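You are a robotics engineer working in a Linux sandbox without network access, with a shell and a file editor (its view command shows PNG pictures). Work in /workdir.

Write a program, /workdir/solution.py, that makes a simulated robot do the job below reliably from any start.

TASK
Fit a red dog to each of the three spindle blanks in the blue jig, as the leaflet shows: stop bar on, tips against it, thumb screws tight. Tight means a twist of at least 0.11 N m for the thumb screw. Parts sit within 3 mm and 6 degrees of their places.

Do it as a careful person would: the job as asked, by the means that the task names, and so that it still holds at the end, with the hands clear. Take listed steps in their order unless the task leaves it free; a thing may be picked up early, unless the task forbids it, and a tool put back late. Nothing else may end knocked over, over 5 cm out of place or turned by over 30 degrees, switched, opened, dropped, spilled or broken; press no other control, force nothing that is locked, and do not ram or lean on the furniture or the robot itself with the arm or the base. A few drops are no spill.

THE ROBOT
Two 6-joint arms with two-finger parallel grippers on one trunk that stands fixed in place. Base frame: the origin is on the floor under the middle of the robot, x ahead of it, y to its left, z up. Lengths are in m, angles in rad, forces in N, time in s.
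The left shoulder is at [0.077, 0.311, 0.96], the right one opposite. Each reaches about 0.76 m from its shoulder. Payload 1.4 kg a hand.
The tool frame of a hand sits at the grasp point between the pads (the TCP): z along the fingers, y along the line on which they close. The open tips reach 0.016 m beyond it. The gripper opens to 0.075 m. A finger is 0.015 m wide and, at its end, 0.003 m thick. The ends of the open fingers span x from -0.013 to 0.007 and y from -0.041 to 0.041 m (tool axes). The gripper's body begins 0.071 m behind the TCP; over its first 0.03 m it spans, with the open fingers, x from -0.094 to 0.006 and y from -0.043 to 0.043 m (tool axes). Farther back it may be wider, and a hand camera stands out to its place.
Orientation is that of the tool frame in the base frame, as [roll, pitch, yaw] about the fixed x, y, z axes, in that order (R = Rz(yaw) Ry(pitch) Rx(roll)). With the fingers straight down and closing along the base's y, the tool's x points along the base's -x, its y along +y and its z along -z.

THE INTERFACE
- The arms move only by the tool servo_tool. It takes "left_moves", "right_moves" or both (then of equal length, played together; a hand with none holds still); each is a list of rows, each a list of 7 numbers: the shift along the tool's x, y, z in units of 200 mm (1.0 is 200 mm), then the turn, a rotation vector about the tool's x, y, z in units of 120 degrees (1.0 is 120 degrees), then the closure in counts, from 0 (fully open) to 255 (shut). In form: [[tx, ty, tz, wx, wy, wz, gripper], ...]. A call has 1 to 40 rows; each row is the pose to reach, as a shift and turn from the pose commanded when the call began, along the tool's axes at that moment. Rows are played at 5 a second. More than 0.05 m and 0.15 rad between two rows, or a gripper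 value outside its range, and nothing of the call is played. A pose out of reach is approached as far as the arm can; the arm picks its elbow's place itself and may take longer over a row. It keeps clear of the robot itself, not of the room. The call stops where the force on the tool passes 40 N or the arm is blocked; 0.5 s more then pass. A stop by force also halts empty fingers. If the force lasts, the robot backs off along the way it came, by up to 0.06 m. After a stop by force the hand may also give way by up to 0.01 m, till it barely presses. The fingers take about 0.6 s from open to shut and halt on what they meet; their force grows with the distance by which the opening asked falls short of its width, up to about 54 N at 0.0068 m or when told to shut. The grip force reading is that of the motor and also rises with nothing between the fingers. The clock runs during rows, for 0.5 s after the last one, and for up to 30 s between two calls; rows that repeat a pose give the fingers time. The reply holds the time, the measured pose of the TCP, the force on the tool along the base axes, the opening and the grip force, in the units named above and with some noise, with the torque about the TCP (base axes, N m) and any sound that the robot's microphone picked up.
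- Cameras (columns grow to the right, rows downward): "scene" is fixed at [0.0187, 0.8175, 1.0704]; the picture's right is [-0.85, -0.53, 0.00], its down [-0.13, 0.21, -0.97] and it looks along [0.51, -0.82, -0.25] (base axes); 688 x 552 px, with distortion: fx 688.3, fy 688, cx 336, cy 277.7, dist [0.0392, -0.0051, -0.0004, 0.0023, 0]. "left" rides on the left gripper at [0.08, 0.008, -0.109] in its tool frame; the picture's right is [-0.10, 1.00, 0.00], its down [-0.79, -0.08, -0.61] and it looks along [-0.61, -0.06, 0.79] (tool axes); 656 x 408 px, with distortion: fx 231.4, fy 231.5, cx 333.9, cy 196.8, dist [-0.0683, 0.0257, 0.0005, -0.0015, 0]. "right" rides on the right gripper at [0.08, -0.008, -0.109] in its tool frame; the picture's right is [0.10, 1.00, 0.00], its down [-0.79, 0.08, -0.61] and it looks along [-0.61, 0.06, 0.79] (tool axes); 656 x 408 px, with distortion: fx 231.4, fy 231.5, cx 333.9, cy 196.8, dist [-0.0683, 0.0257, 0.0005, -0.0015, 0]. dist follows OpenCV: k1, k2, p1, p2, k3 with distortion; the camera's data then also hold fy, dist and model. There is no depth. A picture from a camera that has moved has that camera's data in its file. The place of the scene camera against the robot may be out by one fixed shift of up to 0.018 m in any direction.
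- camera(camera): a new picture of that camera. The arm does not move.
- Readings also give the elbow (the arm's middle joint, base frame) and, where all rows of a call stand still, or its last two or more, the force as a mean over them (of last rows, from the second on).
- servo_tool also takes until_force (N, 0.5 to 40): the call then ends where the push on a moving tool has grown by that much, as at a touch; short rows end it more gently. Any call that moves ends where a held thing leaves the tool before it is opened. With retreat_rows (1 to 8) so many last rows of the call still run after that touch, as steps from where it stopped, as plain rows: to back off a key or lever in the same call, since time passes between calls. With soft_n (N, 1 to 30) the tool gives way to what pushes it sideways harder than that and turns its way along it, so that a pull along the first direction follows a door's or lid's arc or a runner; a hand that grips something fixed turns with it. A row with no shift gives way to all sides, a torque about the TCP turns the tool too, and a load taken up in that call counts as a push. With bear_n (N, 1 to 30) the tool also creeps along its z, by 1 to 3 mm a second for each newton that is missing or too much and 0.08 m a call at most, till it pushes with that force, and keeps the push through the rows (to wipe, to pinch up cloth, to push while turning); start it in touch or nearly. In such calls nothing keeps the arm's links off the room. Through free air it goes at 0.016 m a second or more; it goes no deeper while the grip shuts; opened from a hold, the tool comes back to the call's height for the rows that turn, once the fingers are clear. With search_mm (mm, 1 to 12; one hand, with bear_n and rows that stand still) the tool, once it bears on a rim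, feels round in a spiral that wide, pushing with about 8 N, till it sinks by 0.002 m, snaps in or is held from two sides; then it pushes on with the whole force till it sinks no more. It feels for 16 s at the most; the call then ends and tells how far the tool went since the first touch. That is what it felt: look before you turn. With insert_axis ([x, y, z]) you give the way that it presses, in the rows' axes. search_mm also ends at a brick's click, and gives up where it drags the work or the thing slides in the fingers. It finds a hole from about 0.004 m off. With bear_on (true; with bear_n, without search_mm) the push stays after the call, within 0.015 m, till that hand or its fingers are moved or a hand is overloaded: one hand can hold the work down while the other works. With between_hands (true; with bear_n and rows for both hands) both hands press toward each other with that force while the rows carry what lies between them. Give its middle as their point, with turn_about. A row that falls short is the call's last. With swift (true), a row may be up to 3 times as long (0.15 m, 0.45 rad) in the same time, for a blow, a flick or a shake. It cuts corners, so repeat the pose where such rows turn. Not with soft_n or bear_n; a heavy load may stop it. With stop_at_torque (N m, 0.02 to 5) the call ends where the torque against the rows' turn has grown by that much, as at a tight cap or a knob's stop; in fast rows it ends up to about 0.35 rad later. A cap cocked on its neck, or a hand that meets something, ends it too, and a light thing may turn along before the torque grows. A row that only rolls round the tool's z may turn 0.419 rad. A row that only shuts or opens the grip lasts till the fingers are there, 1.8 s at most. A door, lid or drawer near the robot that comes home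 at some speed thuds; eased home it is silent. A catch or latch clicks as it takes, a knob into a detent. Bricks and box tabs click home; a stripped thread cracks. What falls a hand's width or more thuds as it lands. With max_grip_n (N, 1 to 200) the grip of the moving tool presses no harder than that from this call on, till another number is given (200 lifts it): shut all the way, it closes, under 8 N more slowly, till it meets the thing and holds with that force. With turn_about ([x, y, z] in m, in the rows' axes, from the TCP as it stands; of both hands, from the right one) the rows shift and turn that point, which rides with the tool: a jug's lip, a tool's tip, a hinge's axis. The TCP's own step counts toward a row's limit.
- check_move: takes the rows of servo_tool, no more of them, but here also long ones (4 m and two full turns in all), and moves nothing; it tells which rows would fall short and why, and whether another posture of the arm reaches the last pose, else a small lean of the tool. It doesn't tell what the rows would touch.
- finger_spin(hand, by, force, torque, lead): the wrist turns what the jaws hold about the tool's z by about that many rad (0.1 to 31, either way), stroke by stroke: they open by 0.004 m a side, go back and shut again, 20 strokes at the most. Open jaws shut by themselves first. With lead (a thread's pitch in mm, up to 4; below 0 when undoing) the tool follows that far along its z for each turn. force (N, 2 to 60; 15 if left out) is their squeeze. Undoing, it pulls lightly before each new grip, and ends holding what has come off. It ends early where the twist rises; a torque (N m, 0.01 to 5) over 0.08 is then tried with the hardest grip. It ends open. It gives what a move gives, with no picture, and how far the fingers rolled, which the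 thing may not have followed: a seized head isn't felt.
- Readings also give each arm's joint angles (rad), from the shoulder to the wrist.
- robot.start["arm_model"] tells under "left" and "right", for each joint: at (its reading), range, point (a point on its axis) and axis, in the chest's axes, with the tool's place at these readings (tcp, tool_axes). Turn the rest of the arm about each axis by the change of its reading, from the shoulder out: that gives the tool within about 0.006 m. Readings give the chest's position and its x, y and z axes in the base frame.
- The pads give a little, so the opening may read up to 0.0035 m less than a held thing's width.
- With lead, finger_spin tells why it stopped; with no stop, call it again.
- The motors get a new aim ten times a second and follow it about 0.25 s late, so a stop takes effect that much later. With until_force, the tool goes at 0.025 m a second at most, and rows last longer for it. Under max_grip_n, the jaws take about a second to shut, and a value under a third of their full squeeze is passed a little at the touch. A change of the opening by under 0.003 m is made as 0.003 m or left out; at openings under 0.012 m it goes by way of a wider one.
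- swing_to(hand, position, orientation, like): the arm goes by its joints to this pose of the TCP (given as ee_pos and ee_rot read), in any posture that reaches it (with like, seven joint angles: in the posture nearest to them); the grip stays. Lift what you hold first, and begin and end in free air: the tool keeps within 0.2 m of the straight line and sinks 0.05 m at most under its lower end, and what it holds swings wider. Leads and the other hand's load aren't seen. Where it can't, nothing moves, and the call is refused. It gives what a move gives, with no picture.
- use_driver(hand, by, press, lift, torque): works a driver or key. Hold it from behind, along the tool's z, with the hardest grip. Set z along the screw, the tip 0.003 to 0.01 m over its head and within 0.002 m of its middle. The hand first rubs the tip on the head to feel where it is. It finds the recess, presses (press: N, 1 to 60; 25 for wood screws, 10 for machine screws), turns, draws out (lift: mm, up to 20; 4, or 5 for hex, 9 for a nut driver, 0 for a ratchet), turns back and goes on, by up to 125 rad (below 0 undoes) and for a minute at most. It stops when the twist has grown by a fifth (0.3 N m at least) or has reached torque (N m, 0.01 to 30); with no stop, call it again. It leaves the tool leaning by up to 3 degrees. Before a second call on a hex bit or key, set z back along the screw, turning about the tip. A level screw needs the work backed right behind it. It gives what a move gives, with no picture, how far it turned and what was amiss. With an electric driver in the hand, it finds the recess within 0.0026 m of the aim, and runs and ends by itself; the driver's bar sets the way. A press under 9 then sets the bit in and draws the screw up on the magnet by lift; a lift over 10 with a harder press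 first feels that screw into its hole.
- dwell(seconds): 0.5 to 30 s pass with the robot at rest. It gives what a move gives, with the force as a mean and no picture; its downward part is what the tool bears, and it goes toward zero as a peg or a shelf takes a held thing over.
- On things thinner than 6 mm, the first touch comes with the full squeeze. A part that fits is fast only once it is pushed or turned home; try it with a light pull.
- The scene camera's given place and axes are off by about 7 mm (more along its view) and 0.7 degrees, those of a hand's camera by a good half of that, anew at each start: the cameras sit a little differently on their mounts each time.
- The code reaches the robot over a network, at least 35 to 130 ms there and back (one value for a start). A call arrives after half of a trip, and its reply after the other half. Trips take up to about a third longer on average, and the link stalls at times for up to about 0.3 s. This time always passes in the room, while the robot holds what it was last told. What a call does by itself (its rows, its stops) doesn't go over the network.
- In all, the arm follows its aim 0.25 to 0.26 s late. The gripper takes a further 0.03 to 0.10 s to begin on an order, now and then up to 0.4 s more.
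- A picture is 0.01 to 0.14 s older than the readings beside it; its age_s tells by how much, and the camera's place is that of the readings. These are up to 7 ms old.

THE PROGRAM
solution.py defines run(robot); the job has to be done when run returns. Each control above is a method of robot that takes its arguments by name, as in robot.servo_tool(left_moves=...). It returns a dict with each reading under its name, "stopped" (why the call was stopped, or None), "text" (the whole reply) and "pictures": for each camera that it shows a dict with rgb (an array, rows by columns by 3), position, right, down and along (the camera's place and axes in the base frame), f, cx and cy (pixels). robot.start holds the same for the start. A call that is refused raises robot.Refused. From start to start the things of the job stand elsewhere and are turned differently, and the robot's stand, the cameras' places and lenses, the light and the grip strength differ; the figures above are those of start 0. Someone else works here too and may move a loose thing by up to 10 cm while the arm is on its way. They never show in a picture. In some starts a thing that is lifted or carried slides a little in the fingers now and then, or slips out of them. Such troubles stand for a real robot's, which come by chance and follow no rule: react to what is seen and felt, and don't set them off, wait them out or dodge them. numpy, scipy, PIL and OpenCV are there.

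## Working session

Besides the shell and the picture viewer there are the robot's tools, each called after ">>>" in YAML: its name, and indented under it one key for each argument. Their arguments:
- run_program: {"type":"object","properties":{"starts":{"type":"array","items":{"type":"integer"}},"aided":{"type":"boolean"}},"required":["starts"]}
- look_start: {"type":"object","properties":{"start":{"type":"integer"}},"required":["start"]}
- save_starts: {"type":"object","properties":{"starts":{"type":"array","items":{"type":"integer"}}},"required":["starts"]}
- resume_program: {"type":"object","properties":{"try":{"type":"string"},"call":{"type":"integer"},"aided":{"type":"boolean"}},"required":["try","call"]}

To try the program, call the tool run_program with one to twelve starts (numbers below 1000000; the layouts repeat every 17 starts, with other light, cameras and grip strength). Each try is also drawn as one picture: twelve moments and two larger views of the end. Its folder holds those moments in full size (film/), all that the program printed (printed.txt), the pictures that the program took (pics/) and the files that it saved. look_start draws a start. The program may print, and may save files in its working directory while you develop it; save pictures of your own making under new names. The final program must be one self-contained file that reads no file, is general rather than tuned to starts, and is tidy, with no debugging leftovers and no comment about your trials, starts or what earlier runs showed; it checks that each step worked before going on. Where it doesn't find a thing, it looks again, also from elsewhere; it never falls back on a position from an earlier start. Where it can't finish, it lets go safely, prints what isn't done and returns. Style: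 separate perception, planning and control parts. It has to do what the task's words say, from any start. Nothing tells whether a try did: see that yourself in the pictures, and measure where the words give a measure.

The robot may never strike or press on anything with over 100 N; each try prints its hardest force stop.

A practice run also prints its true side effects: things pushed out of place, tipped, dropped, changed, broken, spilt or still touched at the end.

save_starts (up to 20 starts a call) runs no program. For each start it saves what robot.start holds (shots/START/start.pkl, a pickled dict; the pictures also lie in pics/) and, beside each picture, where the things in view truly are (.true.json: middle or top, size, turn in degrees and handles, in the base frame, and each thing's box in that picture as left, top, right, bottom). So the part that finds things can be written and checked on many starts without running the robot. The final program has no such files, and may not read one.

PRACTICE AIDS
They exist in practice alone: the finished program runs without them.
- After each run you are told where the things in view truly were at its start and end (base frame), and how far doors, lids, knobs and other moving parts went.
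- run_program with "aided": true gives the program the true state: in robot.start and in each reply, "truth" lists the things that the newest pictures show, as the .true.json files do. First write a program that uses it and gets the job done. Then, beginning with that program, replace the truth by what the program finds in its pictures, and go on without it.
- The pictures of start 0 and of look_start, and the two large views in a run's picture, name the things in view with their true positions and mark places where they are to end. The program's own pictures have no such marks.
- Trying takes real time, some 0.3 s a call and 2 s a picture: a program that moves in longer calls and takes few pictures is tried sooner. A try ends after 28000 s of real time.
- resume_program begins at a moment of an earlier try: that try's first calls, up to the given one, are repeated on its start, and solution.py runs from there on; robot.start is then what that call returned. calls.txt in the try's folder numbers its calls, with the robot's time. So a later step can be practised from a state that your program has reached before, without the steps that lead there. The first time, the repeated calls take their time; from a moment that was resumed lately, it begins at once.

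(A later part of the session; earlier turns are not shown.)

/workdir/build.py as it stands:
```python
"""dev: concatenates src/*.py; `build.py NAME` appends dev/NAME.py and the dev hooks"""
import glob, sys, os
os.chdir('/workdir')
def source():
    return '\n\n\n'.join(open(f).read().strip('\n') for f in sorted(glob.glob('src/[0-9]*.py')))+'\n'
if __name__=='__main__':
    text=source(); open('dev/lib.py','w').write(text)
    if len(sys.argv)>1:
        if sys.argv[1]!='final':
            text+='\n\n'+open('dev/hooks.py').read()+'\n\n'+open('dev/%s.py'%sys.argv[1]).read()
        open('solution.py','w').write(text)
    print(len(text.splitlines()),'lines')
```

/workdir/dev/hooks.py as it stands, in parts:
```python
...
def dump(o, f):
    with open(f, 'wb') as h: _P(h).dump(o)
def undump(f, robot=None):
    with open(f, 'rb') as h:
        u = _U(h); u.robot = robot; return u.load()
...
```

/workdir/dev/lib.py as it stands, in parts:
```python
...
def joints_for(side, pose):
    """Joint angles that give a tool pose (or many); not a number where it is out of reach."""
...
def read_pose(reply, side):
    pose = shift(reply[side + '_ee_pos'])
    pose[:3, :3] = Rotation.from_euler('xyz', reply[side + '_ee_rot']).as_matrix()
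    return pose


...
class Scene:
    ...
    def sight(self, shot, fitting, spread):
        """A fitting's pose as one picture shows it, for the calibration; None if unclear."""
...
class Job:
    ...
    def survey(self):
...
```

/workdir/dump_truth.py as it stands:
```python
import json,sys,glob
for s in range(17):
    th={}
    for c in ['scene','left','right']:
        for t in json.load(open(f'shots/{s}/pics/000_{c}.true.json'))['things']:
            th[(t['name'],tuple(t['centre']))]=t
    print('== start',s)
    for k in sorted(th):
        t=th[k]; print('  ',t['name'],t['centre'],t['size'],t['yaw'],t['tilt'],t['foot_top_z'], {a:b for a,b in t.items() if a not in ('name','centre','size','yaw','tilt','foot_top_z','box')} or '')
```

```bash
cd /workdir && cat src/50_paths.py src/60_control.py src/70_job.py dev/hooks.py dev/x_survey.py dev/dv.py dev/t6.py dev/t7.py
```

```text
# ======================================================================================
# Planning: clearance, routes and viewpoints
# ======================================================================================

WIDE_OPEN = 0.075
JOINT_MARGIN = 0.1


def skin_of(things):
    return np.concatenate([carry(thing.pose, SKINS[thing.kind][0]) for thing in things])


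def clearance(points, obstacles, limit):
    """The least distance between some points and some things, up to a limit."""
    low, high = points.min(0) - limit, points.max(0) + limit
    least = limit
    for thing in obstacles:
        middle = thing.middle
        if norm(middle - np.clip(middle, low, high)) < thing.shape.size:
            least = min(least, thing.shape.distances(carry(inv(thing.pose), points), limit).min())
    return least


class Mover:
    """An arm as the planner sees it: with its opening and its load, among obstacles."""

    def __init__(self, side, gap, obstacles, load=None):
        self.side, self.gap, self.obstacles = side, gap, obstacles
        self.things = hand_things(np.eye(4), gap) + ([load] if load else [])
        self.points = skin_of(self.things)

    def room(self, joints, limit):
        _, elbow, wrist, _, tool = link_poses(self.side, joints)
        links = skin_of([Thing('forearm', elbow), Thing('wrist', wrist)])
        return clearance(np.r_[carry(tool, self.points), links], self.obstacles, limit)

    def is_clear(self, waypoints, margin):
        """Whether a path keeps a margin, or else the room that its nearer end has."""
        path = resample(self.side, waypoints, 0.012, 0.08)
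        places = tool_pose(self.side, path)[:, :3, 3]
        ends = [(places[k], self.room(path[k], margin)) for k in (0, -1)]
        for joints, place in zip(path[1:-1], places[1:-1]):
            needed = min(room - MM + 0.3 * norm(place - end) for end, room in ends)
            if self.room(joints, margin) < min(needed, margin - MM):
                return False
        return True

    def route(self, start, end):
        """Joint waypoints of a clear path, raised or drawn in as far as it takes."""
        def raised(joints, angle):
            return np.clip(joints + [0, -angle, 0, angle, 0, 0], JOINT_LOW + 0.05, JOINT_HIGH - 0.05)

        options = [[start, end]]
        for first, last in sorted(itertools.product((0, 0.08, 0.16, 0.3, 0.45), repeat=2), key=sum)[1:]:
            options.append([start, raised(start, first), raised(end, last), end])
        for ends in ((start, end), (end, start)):
            drawn_in = [np.r_[joints[0], rest_joints(self.side)[1:]] for joints in ends]
            detour = [raised(ends[0], 0.2), drawn_in[0], drawn_in[1], raised(ends[1], 0.2)]
            options.append([start] + detour[::1 if ends[0] is start else -1] + [end])
        for waypoints in options:
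            if self.is_clear(waypoints, 0.022):
                return waypoints
        raise Setback('no clear path for the %s arm' % self.side)


def rest_joints(side):
    return joints_for(side, shift([0.26, 0.44 * mirror(side), 1.0]) @ FINGERS_DOWN)


def resample(side, waypoints, stride, swing):
    """Joint angles along waypoints, in even steps of at most a stride and a swing of the tool."""
    waypoints = np.array(waypoints)
    fine = np.concatenate([np.linspace(a, b, int(np.abs(b - a).max() / 0.1) + 1, endpoint=False)
                           for a, b in zip(waypoints, waypoints[1:])] + [waypoints[-1:]])
    poses = tool_pose(side, fine)
    twists = np.array([twist_between(a, b) for a, b in zip(poses, poses[1:])])
    effort = np.r_[0, np.cumsum(np.maximum(norm(twists[:, 3:], axis=1) / stride,
                                           norm(twists[:, :3], axis=1) / swing) + 1e-9)]
    marks = np.linspace(0, effort[-1], int(np.ceil(effort[-1])) + 1)
    return np.array([np.interp(marks, effort, column) for column in fine.T]).T


def straight(side, start, end):
    """Joint waypoints along a straight line between two tool poses."""
    twist = twist_between(start, end)
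    count = int(max(norm(twist[3:]) / 0.004, norm(twist[:3]) / 0.04)) + 2
    return joints_for(side, np.array([nudge(start, twist * s) for s in np.linspace(0, 1, count)]))


def viewpoint(mover, mount, here, probes, reach, earlier=(), lowest=35 * DEG, margin=0.03):
    """Joint angles from which a hand camera sees some points well, from a side unlike earlier ones.

    reach is the range of distances, earlier holds the places of earlier cameras.
    """
    random, count = np.random.default_rng(len(earlier)), 30000
    target = probes.mean(0)
    tilt, bearing = random.uniform(0, 65 * DEG, count), random.uniform(-np.pi, np.pi, count)
    tools = (turn(Z, bearing) @ turn(Y, tilt) @ turn(Z, random.uniform(-np.pi, np.pi, count))
             @ FINGERS_DOWN)
    aside, above = random.uniform(-0.6, 0.6, count), random.uniform(0.2, 0.6, count)
    sight = np.einsum('nij,nj->ni', (tools @ mount)[:, :3, :3],
                      unit(np.c_[aside, -above, np.ones(count)]))
    distance = random.uniform(*reach, count)
    tools[:, :3, 3] = target - sight * distance[:, None] - (tools @ mount)[:, :3, 3]
    cameras, joints = tools @ mount, joints_for(mover.side, tools)
    cost = 12 * distance + 0.3 * np.abs(joints - here).max(1) + sight[:, 2] + 0.4 * tilt
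    cost += np.abs(aside) * 0.7 + np.abs(above - 0.42) * 2
    for eye in earlier:
        cost += 2 * np.exp(-(angle_between(-sight, eye - target) / (35 * DEG)) ** 2)
    usable = np.nonzero((joint_room(joints) > JOINT_MARGIN) & (-sight[:, 2] > np.sin(lowest))
                        & (tools[:, 2, 3] > TABLE_TOP + margin + 0.02))[0]
    rated = []
    for k in usable[np.argsort(cost[usable])][:1500]:
        if mover.room(joints[k], margin) >= margin:
            tool, eye = tools[k], cameras[k, :3, 3]
            own = [thing.at(tool @ thing.pose) for thing in mover.things if thing.kind != 'camera']
            local = carry(inv(cameras[k]), probes)
            seen = (np.abs(local[:, :2]) < local[:, 2:] * [1.25, 0.78]).all(1)
            seen &= unhidden(eye, probes, own + mover.obstacles)
            rated.append((cost[k] + 6 * (1 - seen.mean()), k))
            if len(rated) == 120 or min(rated)[0] < cost[k]:
                break
    if not rated:
        raise Setback('no viewpoint for the %s camera' % mover.side)
    return joints[min(rated)[1]]
# ======================================================================================
# Control
# ======================================================================================

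JOINT_LAG = np.array([2.2, 13.5, 6.5, 4.0, 7.5, 3.5]) / 1000
ROW_LIMIT = 40


class Arm:
    """Moves one arm along true joint angles, making up for its offsets and its friction."""

    def __init__(self, robot, side):
        self.robot, self.side, self.reply = robot, side, robot.start
        self.calibration = Calibration(side, robot.start)
        self.aim = self.readings
        self.opening = WIDE_OPEN
        self.load = None

    @property
    def readings(self):
        return joints_for(self.side, read_pose(self.reply, self.side))

    @property
    def joints(self):
        return self.readings + self.calibration.offsets

    @property
    def pose(self):
        return tool_pose(self.side, self.joints)

    @property
    def gap(self):
        return self.reply[self.side + '_finger_gap']

    def held(self):
        """The load, where it is now."""
        return self.load.at(self.pose @ self.load.pose)

    def things(self):
        return arm_things(self.side, self.joints, self.gap) + ([self.held()] if self.load else [])

    def resume_control(self):
        """Aims the arm at where it is, so that its aim is known again."""
        self.aim = self.readings
        pose = tool_pose(self.side, self.aim)
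        self.reply = self.robot.swing_to(
            hand=self.side, position=pose[:3, 3].tolist(),
            orientation=Rotation.from_matrix(pose[:3, :3]).as_euler('xyz').tolist())

    def play(self, aims, openings=None, **options):
        """Sends joint aims, one to a row; tells whether all were played without a stop."""
        steps, last = [], self.aim
        for aim, opening in zip(aims, np.broadcast_to(openings if openings is not None
                                                      else self.opening, len(aims))):
            between = resample(self.side, [last, aim], 0.046, 0.138)[1:]
            steps += [(joints, opening) for joints in between]
            last = aim
        for first in range(0, len(steps), ROW_LIMIT):
            back, rows = inv(tool_pose(self.side, self.aim)), []
            for self.aim, self.opening in steps[first:first + ROW_LIMIT]:
                step = back @ tool_pose(self.side, self.aim)
                spin = Rotation.from_matrix(step[:3, :3]).as_rotvec() / (120 * DEG)
                rows.append([*(step[:3, 3] / 0.2).tolist(), *spin.tolist(),
                             round(255 * (1 - float(self.opening) / WIDE_OPEN))])
            self.reply = self.robot.servo_tool(**{self.side + '_moves': rows}, **options)
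            if self.reply['stopped']:
                self.resume_control()
                return False
        return True

    def leading(self, path):
        """Aims that lead the joints along a path, which begins where they are, against friction."""
        wanted = np.array(path) - self.calibration.offsets
        lead, anchor, aims = self.aim - self.readings, wanted[0], []
        for joints in wanted[1:]:
            moving = np.abs(joints - anchor) > 0.0005
            lead = np.where(moving, np.sign(joints - anchor) * JOINT_LAG, lead)
            anchor = np.where(moving, joints, anchor)
            aims.append(anchor + lead)
        return aims

    def follow(self, waypoints, stride=0.035, swing=0.12, opening=None):
        path = resample(self.side, [self.joints] + list(waypoints), stride, swing)
        aims = self.leading(path)
        if not self.play(aims + aims[-1:], opening):
            raise Setback('the %s arm was stopped' % self.side)

    def slide(self, pose, stride=0.008):
        """Goes to a tool pose in a straight line."""
        path = straight(self.side, self.pose, pose)
        if joint_room(path[1:]).min() < -0.1:
            raise Setback('out of the %s arm\'s reach' % self.side)
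        self.follow(path[1:], stride, 12 * stride)

    def picture(self, bystanders=()):
        picture = self.robot.camera(camera=self.side)['pictures'][self.side]
        readings = joints_for(self.side, picture_pose(picture) @ inv(self.calibration.given_mount))
        shot = Shot(picture, self.side, readings, self.gap, list(bystanders))
        self.calibration.place(shot)
        return shot

    def set_opening(self, opening, force=None):
        rows = 3 + int(abs(opening - self.gap) / 0.025)
        self.play([self.aim] * rows, opening, **({'max_grip_n': force} if force else {}))
# ======================================================================================
# The job
# ======================================================================================

class Job:
    def __init__(self, robot):
        self.robot = robot
        self.arms = {side: Arm(robot, side) for side in SIDES}
        self.scene = Scene()

    # ---- moving and looking ----

    def other(self, arm):
        return self.arms[SIDES[arm.side == 'left']]

    def mover(self, arm, extra=()):
        obstacles = self.scene.things + [FURNITURE] + self.other(arm).things() + list(extra)
        return Mover(arm.side, arm.gap, obstacles, arm.load)

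    def travel(self, arm, joints, extra=()):
        arm.follow(self.mover(arm, extra).route(arm.joints, joints)[1:])

    def park(self, arm):
        if np.abs(arm.joints - rest_joints(arm.side)).max() > 0.15:
            self.travel(arm, rest_joints(arm.side))

    def shoot(self, arm):
        return arm.picture(self.other(arm).things())

    def look(self, arm, probes, reach, earlier=(), extra=(), **wishes):
        eyes = [shot.eye for shot in earlier]
        self.travel(arm, viewpoint(self.mover(arm, extra), arm.calibration.mount, arm.joints,
                                   probes, reach, eyes, **wishes), extra)
        arm.play([arm.aim])
        return self.shoot(arm)

    def wanted(self):
        held = [arm.load.kind for arm in self.arms.values() if arm.load]
        return {name: kind.count - held.count(name) for name, kind in PARTS.items()}

    # ---- the survey ----

    def take_in(self, shot, shots):
        """Looks for the fittings not yet found, and calibrates the cameras on those in view."""
        calibrations = [arm.calibration for arm in self.arms.values()]
        own = self.arms[shot.side].calibration
        shots.append(shot)
        own.place(shot)
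        for names in (('jig',), BOARDS):
            if names == ('jig',) or len(own.sightings) > 2:
                self.scene.find_fittings(names, [shot])
            for fitting in self.scene.all(*names):
                sighting = self.scene.sight(shot, fitting, 0.012 if len(own.sightings) > 3 else 0.06)
                if sighting:
                    own.sightings.append(sighting)
                    calibrate(calibrations)
                    own.place(shot)

    def survey(self):
        shots = []
        unknown = [Thing('unknown', np.eye(4))]
        for arm in self.arms.values():
            arm.resume_control()
        for arm in self.arms.values():
            sign, fingers = mirror(arm.side), []
            for opening, spot in ((0.02, (0.5, 0.1)), (0.045, (0.55, 0.0)), (WIDE_OPEN, (0.5, 0.25))):
                arm.set_opening(opening)
                fingers.append(self.look(arm, patch(spot * np.array([1, sign])), (0.3, 0.4),
                                         fingers, unknown))
            arm.calibration.fit_mount(fingers)
            for shot in fingers:
                self.take_in(shot, shots)
            jig = self.scene.one('jig')
            for _ in range(3):
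                self.take_in(self.look(arm, patch(jig.middle[:2], 0.06), (0.2, 0.3), shots, unknown), shots)
            for spot in ((0.62, 0.25), (0.42, 0.38), (0.36, 0.12)):
                self.take_in(self.look(arm, patch(spot * np.array([1, sign])), (0.22, 0.35), (), unknown), shots)
            self.park(arm)
        return shots


def patch(middle, half=0.08):
    """Points spread over a square just above the table."""
    return grid(*[np.linspace(-half, half, 5)] * 2, [TABLE_TOP + 0.05]) + np.r_[middle, 0]


def run(robot):
    Job(robot).survey()
# ---------------- dev hooks ----------------
import pickle, time, sys, os, traceback
np.set_printoptions(precision=2, suppress=True, linewidth=170)
Shot.__getstate__ = lambda s: {**s.__dict__, 'cache': {}}
class Tap:
    """logs calls"""
    def __init__(s, robot):
        s._r = robot; s.start = robot.start; s.Refused = robot.Refused; s.n = 0; s.log = []; s.truth = robot.start.get('truth'); s.t0 = time.time(); s.clock = robot.start.get('clock', 0)
    def __getattr__(s, name):
        if name.startswith('_'): raise AttributeError(name)
        f = getattr(s._r, name)
        def g(**kw):
            try: r = f(**kw)
            except s.Refused as e:
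                print('REFUSED', name, e); raise
            s.n += 1; s.clock = r.get('clock', s.clock)
            if r.get('truth'): s.truth = r['truth']
            if r.get('stopped'): print('   [stopped #%d %s: %s]' % (s.n, name, r['stopped']))
            s.log.append((s.n, name, kw, {k: v for k, v in r.items() if k not in ('pictures', 'text')}))
            return r
        return g
import copyreg
class _P(pickle.Pickler):
    def persistent_id(s, o):
        if isinstance(o, Tap): return 'robot'
class _U(pickle.Unpickler):
    robot = None
    def persistent_load(s, pid): return s.robot
    def find_class(s, m, n): return globals()[n] if n in globals() and not m.startswith(('numpy', 'scipy', 'builtins')) else super().find_class(m, n)
import types
_mod = sys.modules.setdefault('job_state', types.ModuleType('job_state'))
for _c in [v for v in list(globals().values()) if isinstance(v, type) and v.__module__ == globals().get('__name__', 'builtins')]:
    try: _c.__module__ = 'job_state'; setattr(_mod, _c.__name__, _c)
    except Exception: pass
def dump(o, f):
    with open(f, 'wb') as h: _P(h).dump(o)
def undump(f, robot=None):
    with open(f, 'rb') as h:
        u = _U(h); u.robot = robot; return u.load()
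def pstr(T):
    return '%s rpy %s' % ((T[:3, 3] * 1000).round(1), np.degrees(Rotation.from_matrix(T[:3, :3]).as_euler('xyz')).round(1))
def tstr(t): return 'rot %s mm %s' % (np.degrees(t[:3]).round(2), (t[3:] * 1000).round(2))
def draw(shot, things, k=2, box=None, gamma=.8, dots=True):
    from PIL import Image, ImageDraw
    box = box or (0, 0, shot.rgb.shape[1], shot.rgb.shape[0])
    im = Image.fromarray((255 * (shot.rgb / 255.) ** gamma).astype('uint8')).crop(box); im = im.resize((int(im.width * k), int(im.height * k)), Image.BICUBIC); d = ImageDraw.Draw(im)
    for t in things:
        if hasattr(t.shape, 'points') and dots:
            for u in (outline(shot, shot.pose, t, [o for o in things if o is not t] + shot.bystanders)[1] - box[:2] + .5) * k - .5:
                d.ellipse([u[0] - .6, u[1] - .6, u[0] + .6, u[1] + .6], fill=(255, 0, 255))
    return im
def tile(ims, out, cols=2):
    from PIL import Image
    w = max(i.width for i in ims); h = max(i.height for i in ims); W = Image.new('RGB', (w * cols, h * ((len(ims) + cols - 1) // cols)))
    for i, im in enumerate(ims): W.paste(im, ((i % cols) * w, (i // cols) * h))
    W.save(out)
def around(shot, p, half=60):
    u = shot.pixels(np.asarray(p)); x = int(np.clip(u[0], half, 656 - half)); y = int(np.clip(u[1], half, 408 - half)); return (x - half, y - half, x + half, y + half)
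def run(robot):
    robot = Tap(robot); job = Job(robot); S = []
    orig = Job.shoot
    def shoot(s, arm):
        sh = orig(s, arm); sh.truth = robot.truth; S.append(sh); return sh
    Job.shoot = shoot
    try:
        job.survey()
    except Exception: traceback.print_exc(file=sys.stdout)
    for t in job.scene.things: print(t.kind, pstr(t.pose))
    for a in job.arms.values(): print(a.side, np.degrees(a.calibration.offsets), tstr(twist_between(a.calibration.given_mount, a.calibration.mount)), len(a.calibration.sightings))
    print('time', robot.clock, time.time() - robot.t0, time.process_time())
    dump((job, S, robot.log), 'survey.pkl')
import subprocess; subprocess.run(['python3','/workdir/build.py'],stdout=subprocess.DEVNULL)
exec(compile(open('/workdir/dev/lib.py').read(),'/workdir/dev/lib.py','exec'))
exec(compile(open('/workdir/dev/hooks.py').read(),'/workdir/dev/hooks.py','exec'))
exec(open('/workdir/dev/dv.py').read())
import glob
D=[]
for f in sorted(glob.glob('/workdir/runs/009_*/survey.pkl')):
    job,S,log=undump(f); d=[]
    tr={t['name']:t for s in S for t in (s.truth or [])}
    for side,a in job.arms.items():
        c=a.calibration
        for q,m,seen,w in c.sightings:
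            if m.kind!='blank board':
                sh=[s for s in S if s.joints is q or np.allclose(s.joints,q)][0]
                # last commanded lag
                n=[l for l in log if l[1]!='camera' and np.abs(joints_for(side,read_pose(l[3],side))-q).max()<0.004]
                k=log.index(n[0]); prev=[l for l in log[:k] if l[1]!='camera'][-1]
                d.append((side,q,m.kind,seen,w,np.sign(q-joints_for(side,read_pose(prev[3],side)))))
    D.append((f.split('/')[-2],d,{s:(a.calibration.finger_mount,a.calibration.mount_weight) for s,a in job.arms.items()},{t.kind:t.pose for t in job.scene.things},tr))
pickle.dump(D,open('/tmp/sight.pkl','wb'))
exec(open('/workdir/dev/dv.py').read())
D=pickle.load(open('/tmp/sight.pkl','rb'))
def logs(A,B): return np.c_[Rotation.from_matrix(B[:,:3,:3]@A[:,:3,:3].transpose(0,2,1)).as_rotvec(),B[:,:3,3]-A[:,:3,3]]
G=dict(off=(12,.05),mount=(12,None),marks=(6,.1),trunk=(6,[.03,.03,1e-6,1e-6,1e-6,.01]),base=(12,[.01,.01,.01,.003,.003,.003]*2),sag=(4,.05),back=(6,.005),gain=(12,.01))
def model(x,d,mounts,marks):
    out=[]
    for i,side in enumerate(SIDES):
        e=[r for r in d if r[0]==side]; q=np.array([r[1] for r in e]); dq=np.tile(x['off'][6*i:6*i+6],(len(q),1))
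        a=q[:,1]; b=a+q[:,2]-np.pi/2; c=b+q[:,3]-np.pi/2
        dq[:,1]+=x['sag'][0]*np.sin(a)+x['sag'][1]*np.cos(b); dq[:,2]+=x['sag'][2]*np.cos(b); dq[:,3]+=x['sag'][3]*np.sin(c)
        dq+=x['back']*np.array([r[5] for r in e])+x['gain'][6*i:6*i+6]*(q-[0,.8,1.2,1.2,1.57,0])
        B=shift(arm_base(side)); C=shift([0,0,.96])
        V=nudge(C,x['trunk'])@inv(C)@nudge(B,x['base'][6*i:6*i+6])@inv(B)@tool_pose(side,q+dq)@nudge(mounts[side][0],x['mount'][6*i:6*i+6])
        M={k:nudge(marks[k],np.r_[0,0,v[0],v[1],v[2],0]) for k,v in zip(('jig','dog board'),x['marks'].reshape(2,3))}
        out.append(logs(np.array([M[r[2]]@inv(r[3]) for r in e]),V))
    return np.concatenate(out)
for use in (['trunk'],['base'],['sag'],['trunk','sag'],['trunk','back'],['trunk','gain'],['trunk','base','sag','back','gain']):
    tot=[];P=[]
    for name,d,mounts,marks,tr in D:
        keys=['off','mount','marks']+use; sd=np.concatenate([np.broadcast_to(G[k][1] or [.005]*3+[.001]*3+[.005]*3+[.001]*3,G[k][0]) for k in keys])
        def un(y):
            x={k:np.zeros(G[k][0]) for k in G}; o=0
            for k in keys: x[k]=(y*sd)[o:o+G[k][0]]; o+=G[k][0]
            return x
        W=np.array([np.linalg.cholesky(inv(inv(r[4])+inv(CAMERA_SCATTER))).T for s in SIDES for r in d if r[0]==s])
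        f=lambda y:np.einsum('nij,nj->ni',W,model(un(y),d,mounts,marks))
        s=least_squares(lambda y:np.r_[f(y).ravel(),y],np.zeros(len(sd)),loss='soft_l1',f_scale=2,max_nfev=10); x=un(s.x)
        tot.append(np.sqrt(np.median(f(s.x)**2,0))/.675); P.append(np.concatenate([np.degrees(x[k][:2]) if k=='trunk' else np.degrees(x[k]) for k in use if k not in('base','gain')]+[x['trunk'][5:]*1000,np.degrees(x['mount'][[1,7]])]))
    print(use,np.mean(tot,0)); print(np.array(P) if len(use)<3 and use[-1] in('trunk','sag','back') else np.array(P).mean(0))
```

View /workdir/start0/pics/000_scene.png

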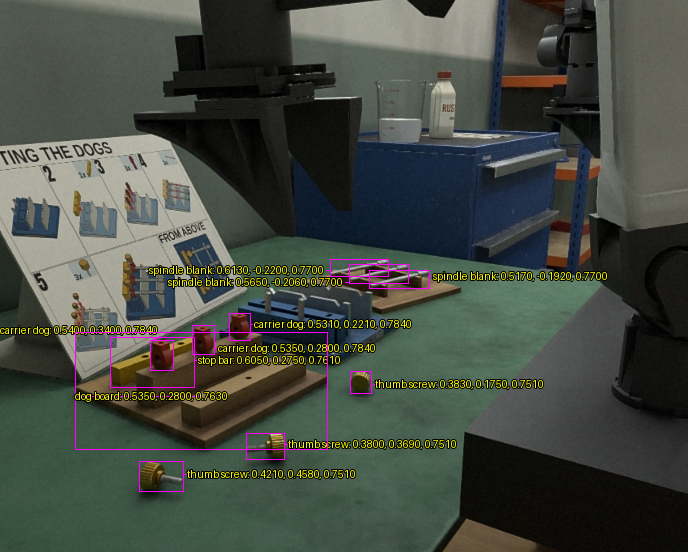

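```bash
cd /workdir && cat > dev/t6.py <<'EOF'
exec(open('/workdir/dev/dv.py').read())
import glob
D=[]
for f in sorted(glob.glob('/workdir/runs/009_*/survey.pkl')):
    job,S,log=undump(f); d=[]
    tr={t['name']:t for s in S for t in (s.truth or [])}
    for side,a in job.arms.items():
        c=a.calibration
        L=[l for l in log if l[1]!='camera']
        Q=np.array([joints_for(side,read_pose(l[3],side)) for l in L])
        for q,m,seen,w in c.sightings:
            if m.kind!='blank board':
                e=np.abs(Q-q).max(1); k=np.nonzero(e<e.min()+0.01)[0][0]
                d.append((side,q,m.kind,seen,w,np.sign(q-Q[k-1])))
    D.append((f.split('/')[-2],d,{s:(a.calibration.finger_mount,a.calibration.mount_weight) for s,a in job.arms.items()},{t.kind:t.pose for t in job.scene.things},tr))
    print(f,len(d),e.min())
pickle.dump(D,open('/tmp/sight.pkl','wb'))
EOF
python3 dev/t6.py && time python3 dev/t7.py
```

```text
/workdir/runs/009_start1/survey.pkl 27 0.002988223177102789
/workdir/runs/009_start10/survey.pkl 26 0.0011013824377534842
/workdir/runs/009_start12/survey.pkl 30 0.005424927566133109
/workdir/runs/009_start14/survey.pkl 29 0.0034909648070313715
/workdir/runs/009_start15/survey.pkl 30 0.002059747368669651
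/workdir/runs/009_start16/survey.pkl 28 0.0015329418075646917
/workdir/runs/009_start4/survey.pkl 28 0.004211555536545397
/workdir/runs/009_start5/survey.pkl 31 0.002308926212059692
/workdir/runs/009_start7/survey.pkl 30 0.0015032738707443372
/workdir/runs/009_start8/survey.pkl 28 0.001109659987304834
['trunk'] [1.09 1.2  0.59 0.74 1.22 1.04]
[[ 0.3  -0.38  0.02 -0.22 -0.23]
 [ 0.18 -0.14  2.94 -0.01 -0.01]
 [ 0.35 -0.63  3.16 -0.11 -0.07]
 [ 0.07 -0.9  -1.89 -0.62 -0.4 ]
 [-0.03 -0.57  1.28 -0.04 -0.04]
 [ 0.29 -0.68 -1.75 -0.48 -0.64]
 [ 0.4  -0.94 -2.96 -0.56 -0.64]
 [-0.37 -0.17 -0.95 -0.03 -0.02]
 [-0.09 -0.72  1.02 -0.3  -0.15]
 [ 0.21 -0.38 -0.03 -0.53 -0.56]]
['base'] [1.12 1.07 0.6  0.68 1.2  1.02]
[ 0.   -0.29 -0.27]
['sag'] [0.93 0.73 0.6  0.75 1.09 1.01]
[[ 0.68 -0.68 -0.11 -1.06  0.   -0.23 -0.21]
 [ 0.69 -1.48  1.51 -0.51  0.   -0.51 -0.34]
 [ 1.51 -2.23  1.   -0.64  0.   -0.78 -0.35]
 [ 1.47 -1.42 -0.21 -0.35  0.   -0.61  0.06]
 [ 0.8  -0.36  0.02 -0.52  0.   -0.03 -0.03]
 [ 1.42 -2.12  0.19 -1.05  0.   -0.48 -0.42]
 [ 1.28 -1.13  0.58 -0.77  0.   -0.68 -0.52]
 [ 0.52  0.15 -0.89 -0.08  0.   -0.03 -0.02]
 [ 0.91 -0.66 -0.3  -0.99  0.   -0.29 -0.07]
 [ 0.4   0.58 -1.27 -1.18  0.   -0.53 -0.53]]
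['trunk', 'sag'] [0.79 0.69 0.52 0.78 1.07 0.91]
[[ 0.18 -0.37  0.6  -0.43 -0.   -0.88 -0.98 -0.21 -0.22]
 [-0.14 -0.63  0.69 -0.78  0.72 -0.7  -3.23 -0.5  -0.44]
 [ 0.21 -0.73  1.04 -0.78 -0.04 -0.66 -2.84 -0.71 -0.44]
 [-0.05 -0.72  1.06 -0.15 -1.01 -0.46 -4.16 -0.63 -0.11]
 [-0.12 -0.55  0.78 -0.    0.05 -0.56  0.94 -0.06 -0.05]
 [ 0.08 -0.57  1.04 -1.44  0.15 -1.13 -2.11 -0.45 -0.55]
 [ 0.31 -0.86  0.91 -0.44 -0.71 -0.79 -4.08 -0.56 -0.59]
 [-0.46 -0.05  0.51  0.1  -0.9   0.09 -0.82 -0.02 -0.01]
 [-0.13 -0.61  0.66 -0.13 -0.23 -1.06 -0.54 -0.29 -0.09]
 [ 0.1  -0.34  0.27  0.19 -0.54 -1.02  0.29 -0.52 -0.55]]
['trunk', 'back'] [1.07 1.12 0.55 0.7  0.98 0.97]
[[ 0.28 -0.43 -0.07 -0.05 -0.05 -0.02 -0.07 -0.02  0.48 -0.21 -0.21]
 [ 0.17 -0.13 -0.04  0.   -0.01  0.    0.   -0.    2.92 -0.01 -0.01]
 [ 0.35 -0.61 -0.03  0.01  0.02 -0.02  0.01 -0.01  3.19 -0.11 -0.06]
 [ 0.04 -0.88 -0.07  0.04  0.03 -0.04 -0.08 -0.05 -1.98 -0.63 -0.35]
 [-0.08 -0.68 -0.06 -0.01 -0.09 -0.05  0.   -0.    1.38 -0.08 -0.09]
 [ 0.27 -0.8  -0.12 -0.02 -0.03 -0.05 -0.11 -0.07 -0.71 -0.48 -0.58]
 [ 0.37 -1.05 -0.12 -0.16 -0.12 -0.03 -0.06 -0.03 -0.23 -0.55 -0.6 ]
 [-0.37 -0.15 -0.05  0.03 -0.02  0.01  0.   -0.01 -0.92 -0.03 -0.02]
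 [-0.15 -0.65 -0.09  0.05 -0.03 -0.07 -0.06 -0.02  0.89 -0.28 -0.14]
 [ 0.17 -0.44 -0.12 -0.08 -0.09 -0.07 -0.1  -0.11  2.5  -0.51 -0.55]]
['trunk', 'gain'] [0.86 0.93 0.56 0.67 1.04 1.02]
[ 0.08 -0.61 -0.88 -0.3  -0.26]
['trunk', 'base', 'sag', 'back', 'gain'] [0.6  0.58 0.4  0.65 0.83 0.84]
[ 0.04 -0.61  0.56  0.04 -0.29 -0.71 -0.09 -0.05 -0.01  0.   -0.03 -0.02 -0.79 -0.38 -0.3 ]
real	0m24.369s
user	0m42.676s
sys	0m0.058s
```

```bash
cd /workdir && python3 dump_truth.py | head -150; ls pics
```

```text
== start 0
   carrier dog [0.531, 0.221, 0.784] [0.012, 0.025, 0.061] -94.0 0 [0.753, 0.814] 
   carrier dog [0.535, 0.28, 0.784] [0.012, 0.025, 0.061] -94.0 0 [0.753, 0.814] 
   carrier dog [0.54, 0.34, 0.784] [0.012, 0.025, 0.061] -94.0 0 [0.753, 0.814] 
   dog board [0.535, 0.28, 0.763] [0.2, 0.21, 0.046] -94.0 0 [0.74, 0.786] 
   spindle blank [0.517, -0.192, 0.77] [0.012, 0.012, 0.14] 147.0 90 [0.764, 0.776] 
   spindle blank [0.565, -0.206, 0.77] [0.012, 0.012, 0.14] 73.0 90 [0.764, 0.776] 
   spindle blank [0.613, -0.22, 0.77] [0.012, 0.012, 0.14] 0.0 90 [0.764, 0.776] 
   stop bar [0.605, 0.275, 0.761] [0.016, 0.14, 0.022] -4.0 0 [0.75, 0.772] 
   thumb screw [0.38, 0.369, 0.751] [0.022, 0.022, 0.035] -44.0 90 [0.737, 0.765] 
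   thumb screw [0.383, 0.175, 0.751] [0.022, 0.022, 0.035] -163.0 90 [0.738, 0.764] 
   thumb screw [0.421, 0.458, 0.751] [0.022, 0.022, 0.035] 104.0 90 [0.737, 0.765] 
== start 1
   blank board [0.534, -0.31, 0.755] [0.2, 0.21, 0.031] -88.0 0 [0.74, 0.771] 
   carrier dog [0.56, 0.138, 0.784] [0.012, 0.025, 0.061] -107.0 0 [0.753, 0.814] 
   carrier dog [0.577, 0.195, 0.784] [0.012, 0.025, 0.061] -107.0 0 [0.753, 0.814] 
   carrier dog [0.595, 0.253, 0.784] [0.012, 0.025, 0.061] -107.0 0 [0.753, 0.814] 
   dog board [0.577, 0.195, 0.763] [0.2, 0.21, 0.046] -107.0 0 [0.74, 0.786] 
   spindle blank [0.485, -0.311, 0.77] [0.012, 0.012, 0.14] 165.0 90 [0.764, 0.776] 
   spindle blank [0.534, -0.31, 0.77] [0.012, 0.012, 0.14] 92.0 90 [0.764, 0.776] 
   spindle blank [0.584, -0.308, 0.77] [0.012, 0.012, 0.14] 18.0 90 [0.764, 0.776] 
   stop bar [0.644, 0.175, 0.761] [0.016, 0.14, 0.022] -17.0 0 [0.75, 0.772] 
   thumb screw [0.389, 0.202, 0.751] [0.022, 0.022, 0.035] -142.0 90 [0.737, 0.765] 
   thumb screw [0.422, 0.155, 0.751] [0.022, 0.022, 0.035] -96.0 90 [0.738, 0.764] 
   thumb screw [0.474, 0.193, 0.758] [0.022, 0.022, 0.035] 72.0 70 [0.742, 0.775] 
== start 2
   blank board [0.476, -0.318, 0.755] [0.2, 0.21, 0.031] -102.0 0 [0.74, 0.771] 
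   carrier dog [0.552, 0.214, 0.784] [0.012, 0.025, 0.061] -83.0 0 [0.753, 0.814] 
   carrier dog [0.559, 0.155, 0.784] [0.012, 0.025, 0.061] -83.0 0 [0.753, 0.814] 
   carrier dog [0.567, 0.095, 0.784] [0.012, 0.025, 0.061] -83.0 0 [0.753, 0.814] 
   dog board [0.559, 0.155, 0.763] [0.2, 0.21, 0.046] -83.0 0 [0.74, 0.786] 
   spindle blank [0.427, -0.307, 0.77] [0.012, 0.012, 0.14] 152.0 90 [0.764, 0.776] 
   spindle blank [0.476, -0.318, 0.77] [0.012, 0.012, 0.14] 78.0 90 [0.764, 0.776] 
   spindle blank [0.525, -0.328, 0.77] [0.012, 0.012, 0.14] 5.0 90 [0.764, 0.776] 
   stop bar [0.682, 0.194, 0.759] [0.016, 0.14, 0.022] -97.0 6 [0.74, 0.777] 
   thumb screw [0.4, 0.182, 0.751] [0.022, 0.022, 0.035] -142.0 90 [0.737, 0.766] 
   thumb screw [0.484, 0.006, 0.757] [0.022, 0.022, 0.035] 77.0 180 [0.74, 0.775] 
   thumb screw [0.525, 0.113, 0.758] [0.022, 0.022, 0.035] 98.0 70 [0.742, 0.775] 
== start 3
   carrier dog [0.462, 0.308, 0.784] [0.012, 0.025, 0.061] -87.0 0 [0.753, 0.814] 
   carrier dog [0.465, 0.249, 0.784] [0.012, 0.025, 0.061] -87.0 0 [0.753, 0.814] 
   carrier dog [0.469, 0.189, 0.784] [0.012, 0.025, 0.061] -87.0 0 [0.753, 0.814] 
   dog board [0.465, 0.249, 0.763] [0.2, 0.21, 0.046] -87.0 0 [0.74, 0.786] 
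   spindle blank [0.507, -0.229, 0.77] [0.012, 0.012, 0.14] 150.0 90 [0.764, 0.776] 
   spindle blank [0.555, -0.241, 0.77] [0.012, 0.012, 0.14] 76.0 90 [0.764, 0.776] 
   spindle blank [0.604, -0.253, 0.77] [0.012, 0.012, 0.14] 2.0 90 [0.764, 0.776] 
   stop bar [0.566, 0.269, 0.761] [0.016, 0.14, 0.022] 13.0 0 [0.75, 0.772] 
   thumb screw [0.353, 0.122, 0.751] [0.022, 0.022, 0.035] -100.0 90 [0.739, 0.763] 
   thumb screw [0.356, 0.444, 0.751] [0.022, 0.022, 0.035] 87.0 90 [0.736, 0.766] 
   thumb screw [0.421, 0.275, 0.758] [0.022, 0.022, 0.035] 97.0 70 [0.742, 0.775] 
== start 4
   blank board [0.501, -0.352, 0.755] [0.2, 0.21, 0.031] -89.0 0 [0.74, 0.771] 
   carrier dog [0.555, 0.176, 0.784] [0.012, 0.025, 0.061] -89.0 0 [0.753, 0.814] 
   carrier dog [0.557, 0.116, 0.784] [0.012, 0.025, 0.061] -89.0 0 [0.753, 0.814] 
   carrier dog [0.558, 0.057, 0.784] [0.012, 0.025, 0.061] -89.0 0 [0.753, 0.814] 
   dog board [0.557, 0.116, 0.763] [0.2, 0.21, 0.046] -89.0 0 [0.74, 0.786] 
   spindle blank [0.451, -0.354, 0.77] [0.012, 0.012, 0.14] 165.0 90 [0.764, 0.776] 
   spindle blank [0.501, -0.352, 0.77] [0.012, 0.012, 0.14] 91.0 90 [0.764, 0.776] 
   spindle blank [0.551, -0.351, 0.77] [0.012, 0.012, 0.14] 18.0 90 [0.764, 0.776] 
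   stop bar [0.65, 0.127, 0.761] [0.016, 0.14, 0.022] 54.0 0 [0.75, 0.772] 
   thumb screw [0.386, 0.112, 0.751] [0.022, 0.022, 0.035] -94.0 90 [0.737, 0.765] 
   thumb screw [0.435, 0.046, 0.751] [0.022, 0.022, 0.035] -143.0 90 [0.738, 0.764] 
   thumb screw [0.449, 0.158, 0.753] [0.022, 0.022, 0.035] -127.0 96 [0.737, 0.769] 
== start 5
   blank board [0.541, -0.165, 0.755] [0.2, 0.21, 0.031] -86.0 0 [0.74, 0.771] 
   carrier dog [0.504, 0.426, 0.784] [0.012, 0.025, 0.061] -84.0 0 [0.753, 0.814] 
   carrier dog [0.51, 0.366, 0.784] [0.012, 0.025, 0.061] -84.0 0 [0.753, 0.814] 
   carrier dog [0.516, 0.306, 0.784] [0.012, 0.025, 0.061] -84.0 0 [0.753, 0.814] 
   dog board [0.51, 0.366, 0.763] [0.2, 0.21, 0.046] -84.0 0 [0.74, 0.786] 
   spindle blank [0.491, -0.168, 0.77] [0.012, 0.012, 0.14] 168.0 90 [0.764, 0.776] 
   spindle blank [0.541, -0.165, 0.77] [0.012, 0.012, 0.14] 94.0 90 [0.764, 0.776] 
   spindle blank [0.591, -0.161, 0.77] [0.012, 0.012, 0.14] 21.0 90 [0.764, 0.776] 
   stop bar [0.603, 0.409, 0.761] [0.016, 0.14, 0.022] 136.0 0 [0.75, 0.772] 
   thumb screw [0.324, 0.468, 0.751] [0.022, 0.022, 0.035] 157.0 90 [0.736, 0.766] 
   thumb screw [0.403, 0.38, 0.753] [0.022, 0.022, 0.035] -124.0 97 [0.738, 0.768] 
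   thumb screw [0.485, 0.204, 0.751] [0.022, 0.022, 0.035] -44.0 90 [0.739, 0.763] 
== start 6
   blank board [0.518, -0.215, 0.755] [0.2, 0.21, 0.031] -100.0 0 [0.74, 0.771] 
   carrier dog [0.572, 0.302, 0.784] [0.012, 0.025, 0.061] -81.0 0 [0.753, 0.814] 
   carrier dog [0.581, 0.243, 0.784] [0.012, 0.025, 0.061] -81.0 0 [0.753, 0.814] 
   carrier dog [0.59, 0.184, 0.784] [0.012, 0.025, 0.061] -81.0 0 [0.753, 0.814] 
   dog board [0.581, 0.243, 0.763] [0.2, 0.21, 0.046] -81.0 0 [0.74, 0.786] 
   spindle blank [0.468, -0.206, 0.77] [0.012, 0.012, 0.14] 154.0 90 [0.764, 0.776] 
   spindle blank [0.518, -0.215, 0.77] [0.012, 0.012, 0.14] 80.0 90 [0.764, 0.776] 
   spindle blank [0.567, -0.223, 0.77] [0.012, 0.012, 0.14] 7.0 90 [0.764, 0.776] 
   stop bar [0.65, 0.254, 0.761] [0.016, 0.14, 0.022] 9.0 0 [0.75, 0.772] 
   thumb screw [0.374, 0.18, 0.751] [0.022, 0.022, 0.035] 48.0 90 [0.74, 0.762] 
   thumb screw [0.407, 0.319, 0.751] [0.022, 0.022, 0.035] -103.0 90 [0.738, 0.764] 
   thumb screw [0.482, 0.248, 0.758] [0.022, 0.022, 0.035] -80.0 70 [0.742, 0.775] 
== start 7
   carrier dog [0.515, 0.311, 0.784] [0.012, 0.025, 0.061] -81.0 0 [0.753, 0.814] 
   carrier dog [0.525, 0.252, 0.784] [0.012, 0.025, 0.061] -81.0 0 [0.753, 0.814] 
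   carrier dog [0.534, 0.192, 0.784] [0.012, 0.025, 0.061] -81.0 0 [0.753, 0.814] 
   dog board [0.525, 0.252, 0.763] [0.2, 0.21, 0.046] -81.0 0 [0.74, 0.786] 
   spindle blank [0.528, -0.232, 0.77] [0.012, 0.012, 0.14] 145.0 90 [0.764, 0.776] 
   spindle blank [0.575, -0.248, 0.77] [0.012, 0.012, 0.14] 71.0 90 [0.764, 0.776] 
   spindle blank [0.623, -0.265, 0.77] [0.012, 0.012, 0.14] -3.0 90 [0.764, 0.776] 
   stop bar [0.705, 0.263, 0.751] [0.016, 0.14, 0.022] 179.0 0 [0.74, 0.762] 
   thumb screw [0.388, 0.303, 0.757] [0.022, 0.022, 0.035] -177.0 180 [0.74, 0.775] 
   thumb screw [0.434, 0.118, 0.751] [0.022, 0.022, 0.035] -116.0 90 [0.738, 0.764] 
   thumb screw [0.481, 0.289, 0.758] [0.022, 0.022, 0.035] 80.0 70 [0.742, 0.775] 
== start 8
   blank board [0.43, -0.29, 0.755] [0.2, 0.21, 0.031] -114.0 0 [0.74, 0.771] 
   carrier dog [0.571, 0.131, 0.784] [0.012, 0.025, 0.061] -91.0 0 [0.753, 0.814] 
   carrier dog [0.571, 0.191, 0.784] [0.012, 0.025, 0.061] -91.0 0 [0.753, 0.814] 
   carrier dog [0.572, 0.251, 0.784] [0.012, 0.025, 0.061] -91.0 0 [0.753, 0.814] 
   dog board [0.571, 0.191, 0.763] [0.2, 0.21, 0.046] -91.0 0 [0.74, 0.786] 
   spindle blank [0.384, -0.269, 0.77] [0.012, 0.012, 0.14] 140.0 90 [0.764, 0.776] 
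   spindle blank [0.43, -0.29, 0.77] [0.012, 0.012, 0.14] 66.0 90 [0.764, 0.776] 
   spindle blank [0.475, -0.31, 0.77] [0.012, 0.012, 0.14] -7.0 90 [0.764, 0.776] 
   stop bar [0.684, 0.22, 0.76] [0.016, 0.14, 0.022] -104.0 8 [0.74, 0.78] 
   thumb screw [0.424, 0.266, 0.751] [0.022, 0.022, 0.035] -179.0 90 [0.738, 0.764] 
   thumb screw [0.446, 0.229, 0.751] [0.022, 0.022, 0.035] 152.0 90 [0.737, 0.765] 
   thumb screw [0.498, 0.095, 0.758] [0.022, 0.022, 0.035] 1.0 70 [0.742, 0.775] 
== start 9
   carrier dog [0.573, 0.259, 0.784] [0.012, 0.025, 0.061] -90.0 0 [0.753, 0.814] 
   carrier dog [0.573, 0.319, 0.784] [0.012, 0.025, 0.061] -90.0 0 [0.753, 0.814] 
   carrier dog [0.574, 0.379, 0.784] [0.012, 0.025, 0.061] -90.0 0 [0.753, 0.814] 
   dog board [0.573, 0.319, 0.763] [0.2, 0.21, 0.046] -90.0 0 [0.74, 0.786] 
   spindle blank [0.481, -0.14, 0.77] [0.012, 0.012, 0.14] 147.0 90 [0.764, 0.776] 
   spindle blank [0.529, -0.154, 0.77] [0.012, 0.012, 0.14] 74.0 90 [0.764, 0.776] 
   spindle blank [0.577, -0.168, 0.77] [0.012, 0.012, 0.14] 0.0 90 [0.764, 0.776] 
   stop bar [0.643, 0.318, 0.761] [0.016, 0.14, 0.022] 0.0 0 [0.75, 0.772] 
   thumb screw [0.409, 0.239, 0.751] [0.022, 0.022, 0.035] 8.0 90 [0.737, 0.765] 
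   thumb screw [0.409, 0.325, 0.751] [0.022, 0.022, 0.035] 142.0 90 [0.738, 0.764] 
   thumb screw [0.501, 0.469, 0.751] [0.022, 0.022, 0.035] 80.0 90 [0.74, 0.762] 
== start 10
   blank board [0.563, -0.245, 0.755] [0.2, 0.21, 0.031] -102.0 0 [0.74, 0.771] 
   carrier dog [0.564, 0.207, 0.784] [0.012, 0.025, 0.061] -96.0 0 [0.753, 0.814] 
   carrier dog [0.57, 0.266, 0.784] [0.012, 0.025, 0.061] -96.0 0 [0.753, 0.814] 
   carrier dog [0.576, 0.326, 0.784] [0.012, 0.025, 0.061] -96.0 0 [0.753, 0.814] 
   dog board [0.57, 0.266, 0.763] [0.2, 0.21, 0.046] -96.0 0 [0.74, 0.786] 
   spindle blank [0.514, -0.235, 0.77] [0.012, 0.012, 0.14] 151.0 90 [0.764, 0.776] 
   spindle blank [0.563, -0.245, 0.77] [0.012, 0.012, 0.14] 78.0 90 [0.764, 0.776] 
   spindle blank [0.612, -0.256, 0.77] [0.012, 0.012, 0.14] 4.0 90 [0.764, 0.776] 
   stop bar [0.687, 0.291, 0.76] [0.016, 0.14, 0.022] -48.0 10 [0.74, 0.779] 
   thumb screw [0.41, 0.196, 0.751] [0.022, 0.022, 0.035] -172.0 90 [0.738, 0.764] 
   thumb screw [0.477, 0.183, 0.758] [0.022, 0.022, 0.035] -10.0 70 [0.742, 0.775] 
   thumb screw [0.548, 0.341, 0.758] [0.022, 0.022, 0.035] 31.0 70 [0.742, 0.775] 
== start 11
   carrier dog [0.529, 0.383, 0.784] [0.012, 0.025, 0.061] -89.0 0 [0.753, 0.814] 
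   carrier dog [0.53, 0.323, 0.784] [0.012, 0.025, 0.061] -89.0 0 [0.753, 0.814] 
   carrier dog [0.531, 0.263, 0.784] [0.012, 0.025, 0.061] -89.0 0 [0.753, 0.814] 
   dog board [0.53, 0.323, 0.763] [0.2, 0.21, 0.046] -89.0 0 [0.74, 0.786] 
   spindle blank [0.514, -0.136, 0.77] [0.012, 0.012, 0.14] 130.0 90 [0.764, 0.776] 
   spindle blank [0.556, -0.163, 0.77] [0.012, 0.012, 0.14] 57.0 90 [0.764, 0.776] 
   spindle blank [0.598, -0.191, 0.77] [0.012, 0.012, 0.14] -17.0 90 [0.764, 0.776] 
   stop bar [0.617, 0.294, 0.761] [0.016, 0.14, 0.022] -90.0 0 [0.75, 0.772] 
   thumb screw [0.371, 0.378, 0.751] [0.022, 0.022, 0.035] 125.0 90 [0.737, 0.765] 
   thumb screw [0.397, 0.316, 0.751] [0.022, 0.022, 0.035] -130.0 90 [0.738, 0.764] 
a.png
b.png
m0.png
m1.png
```

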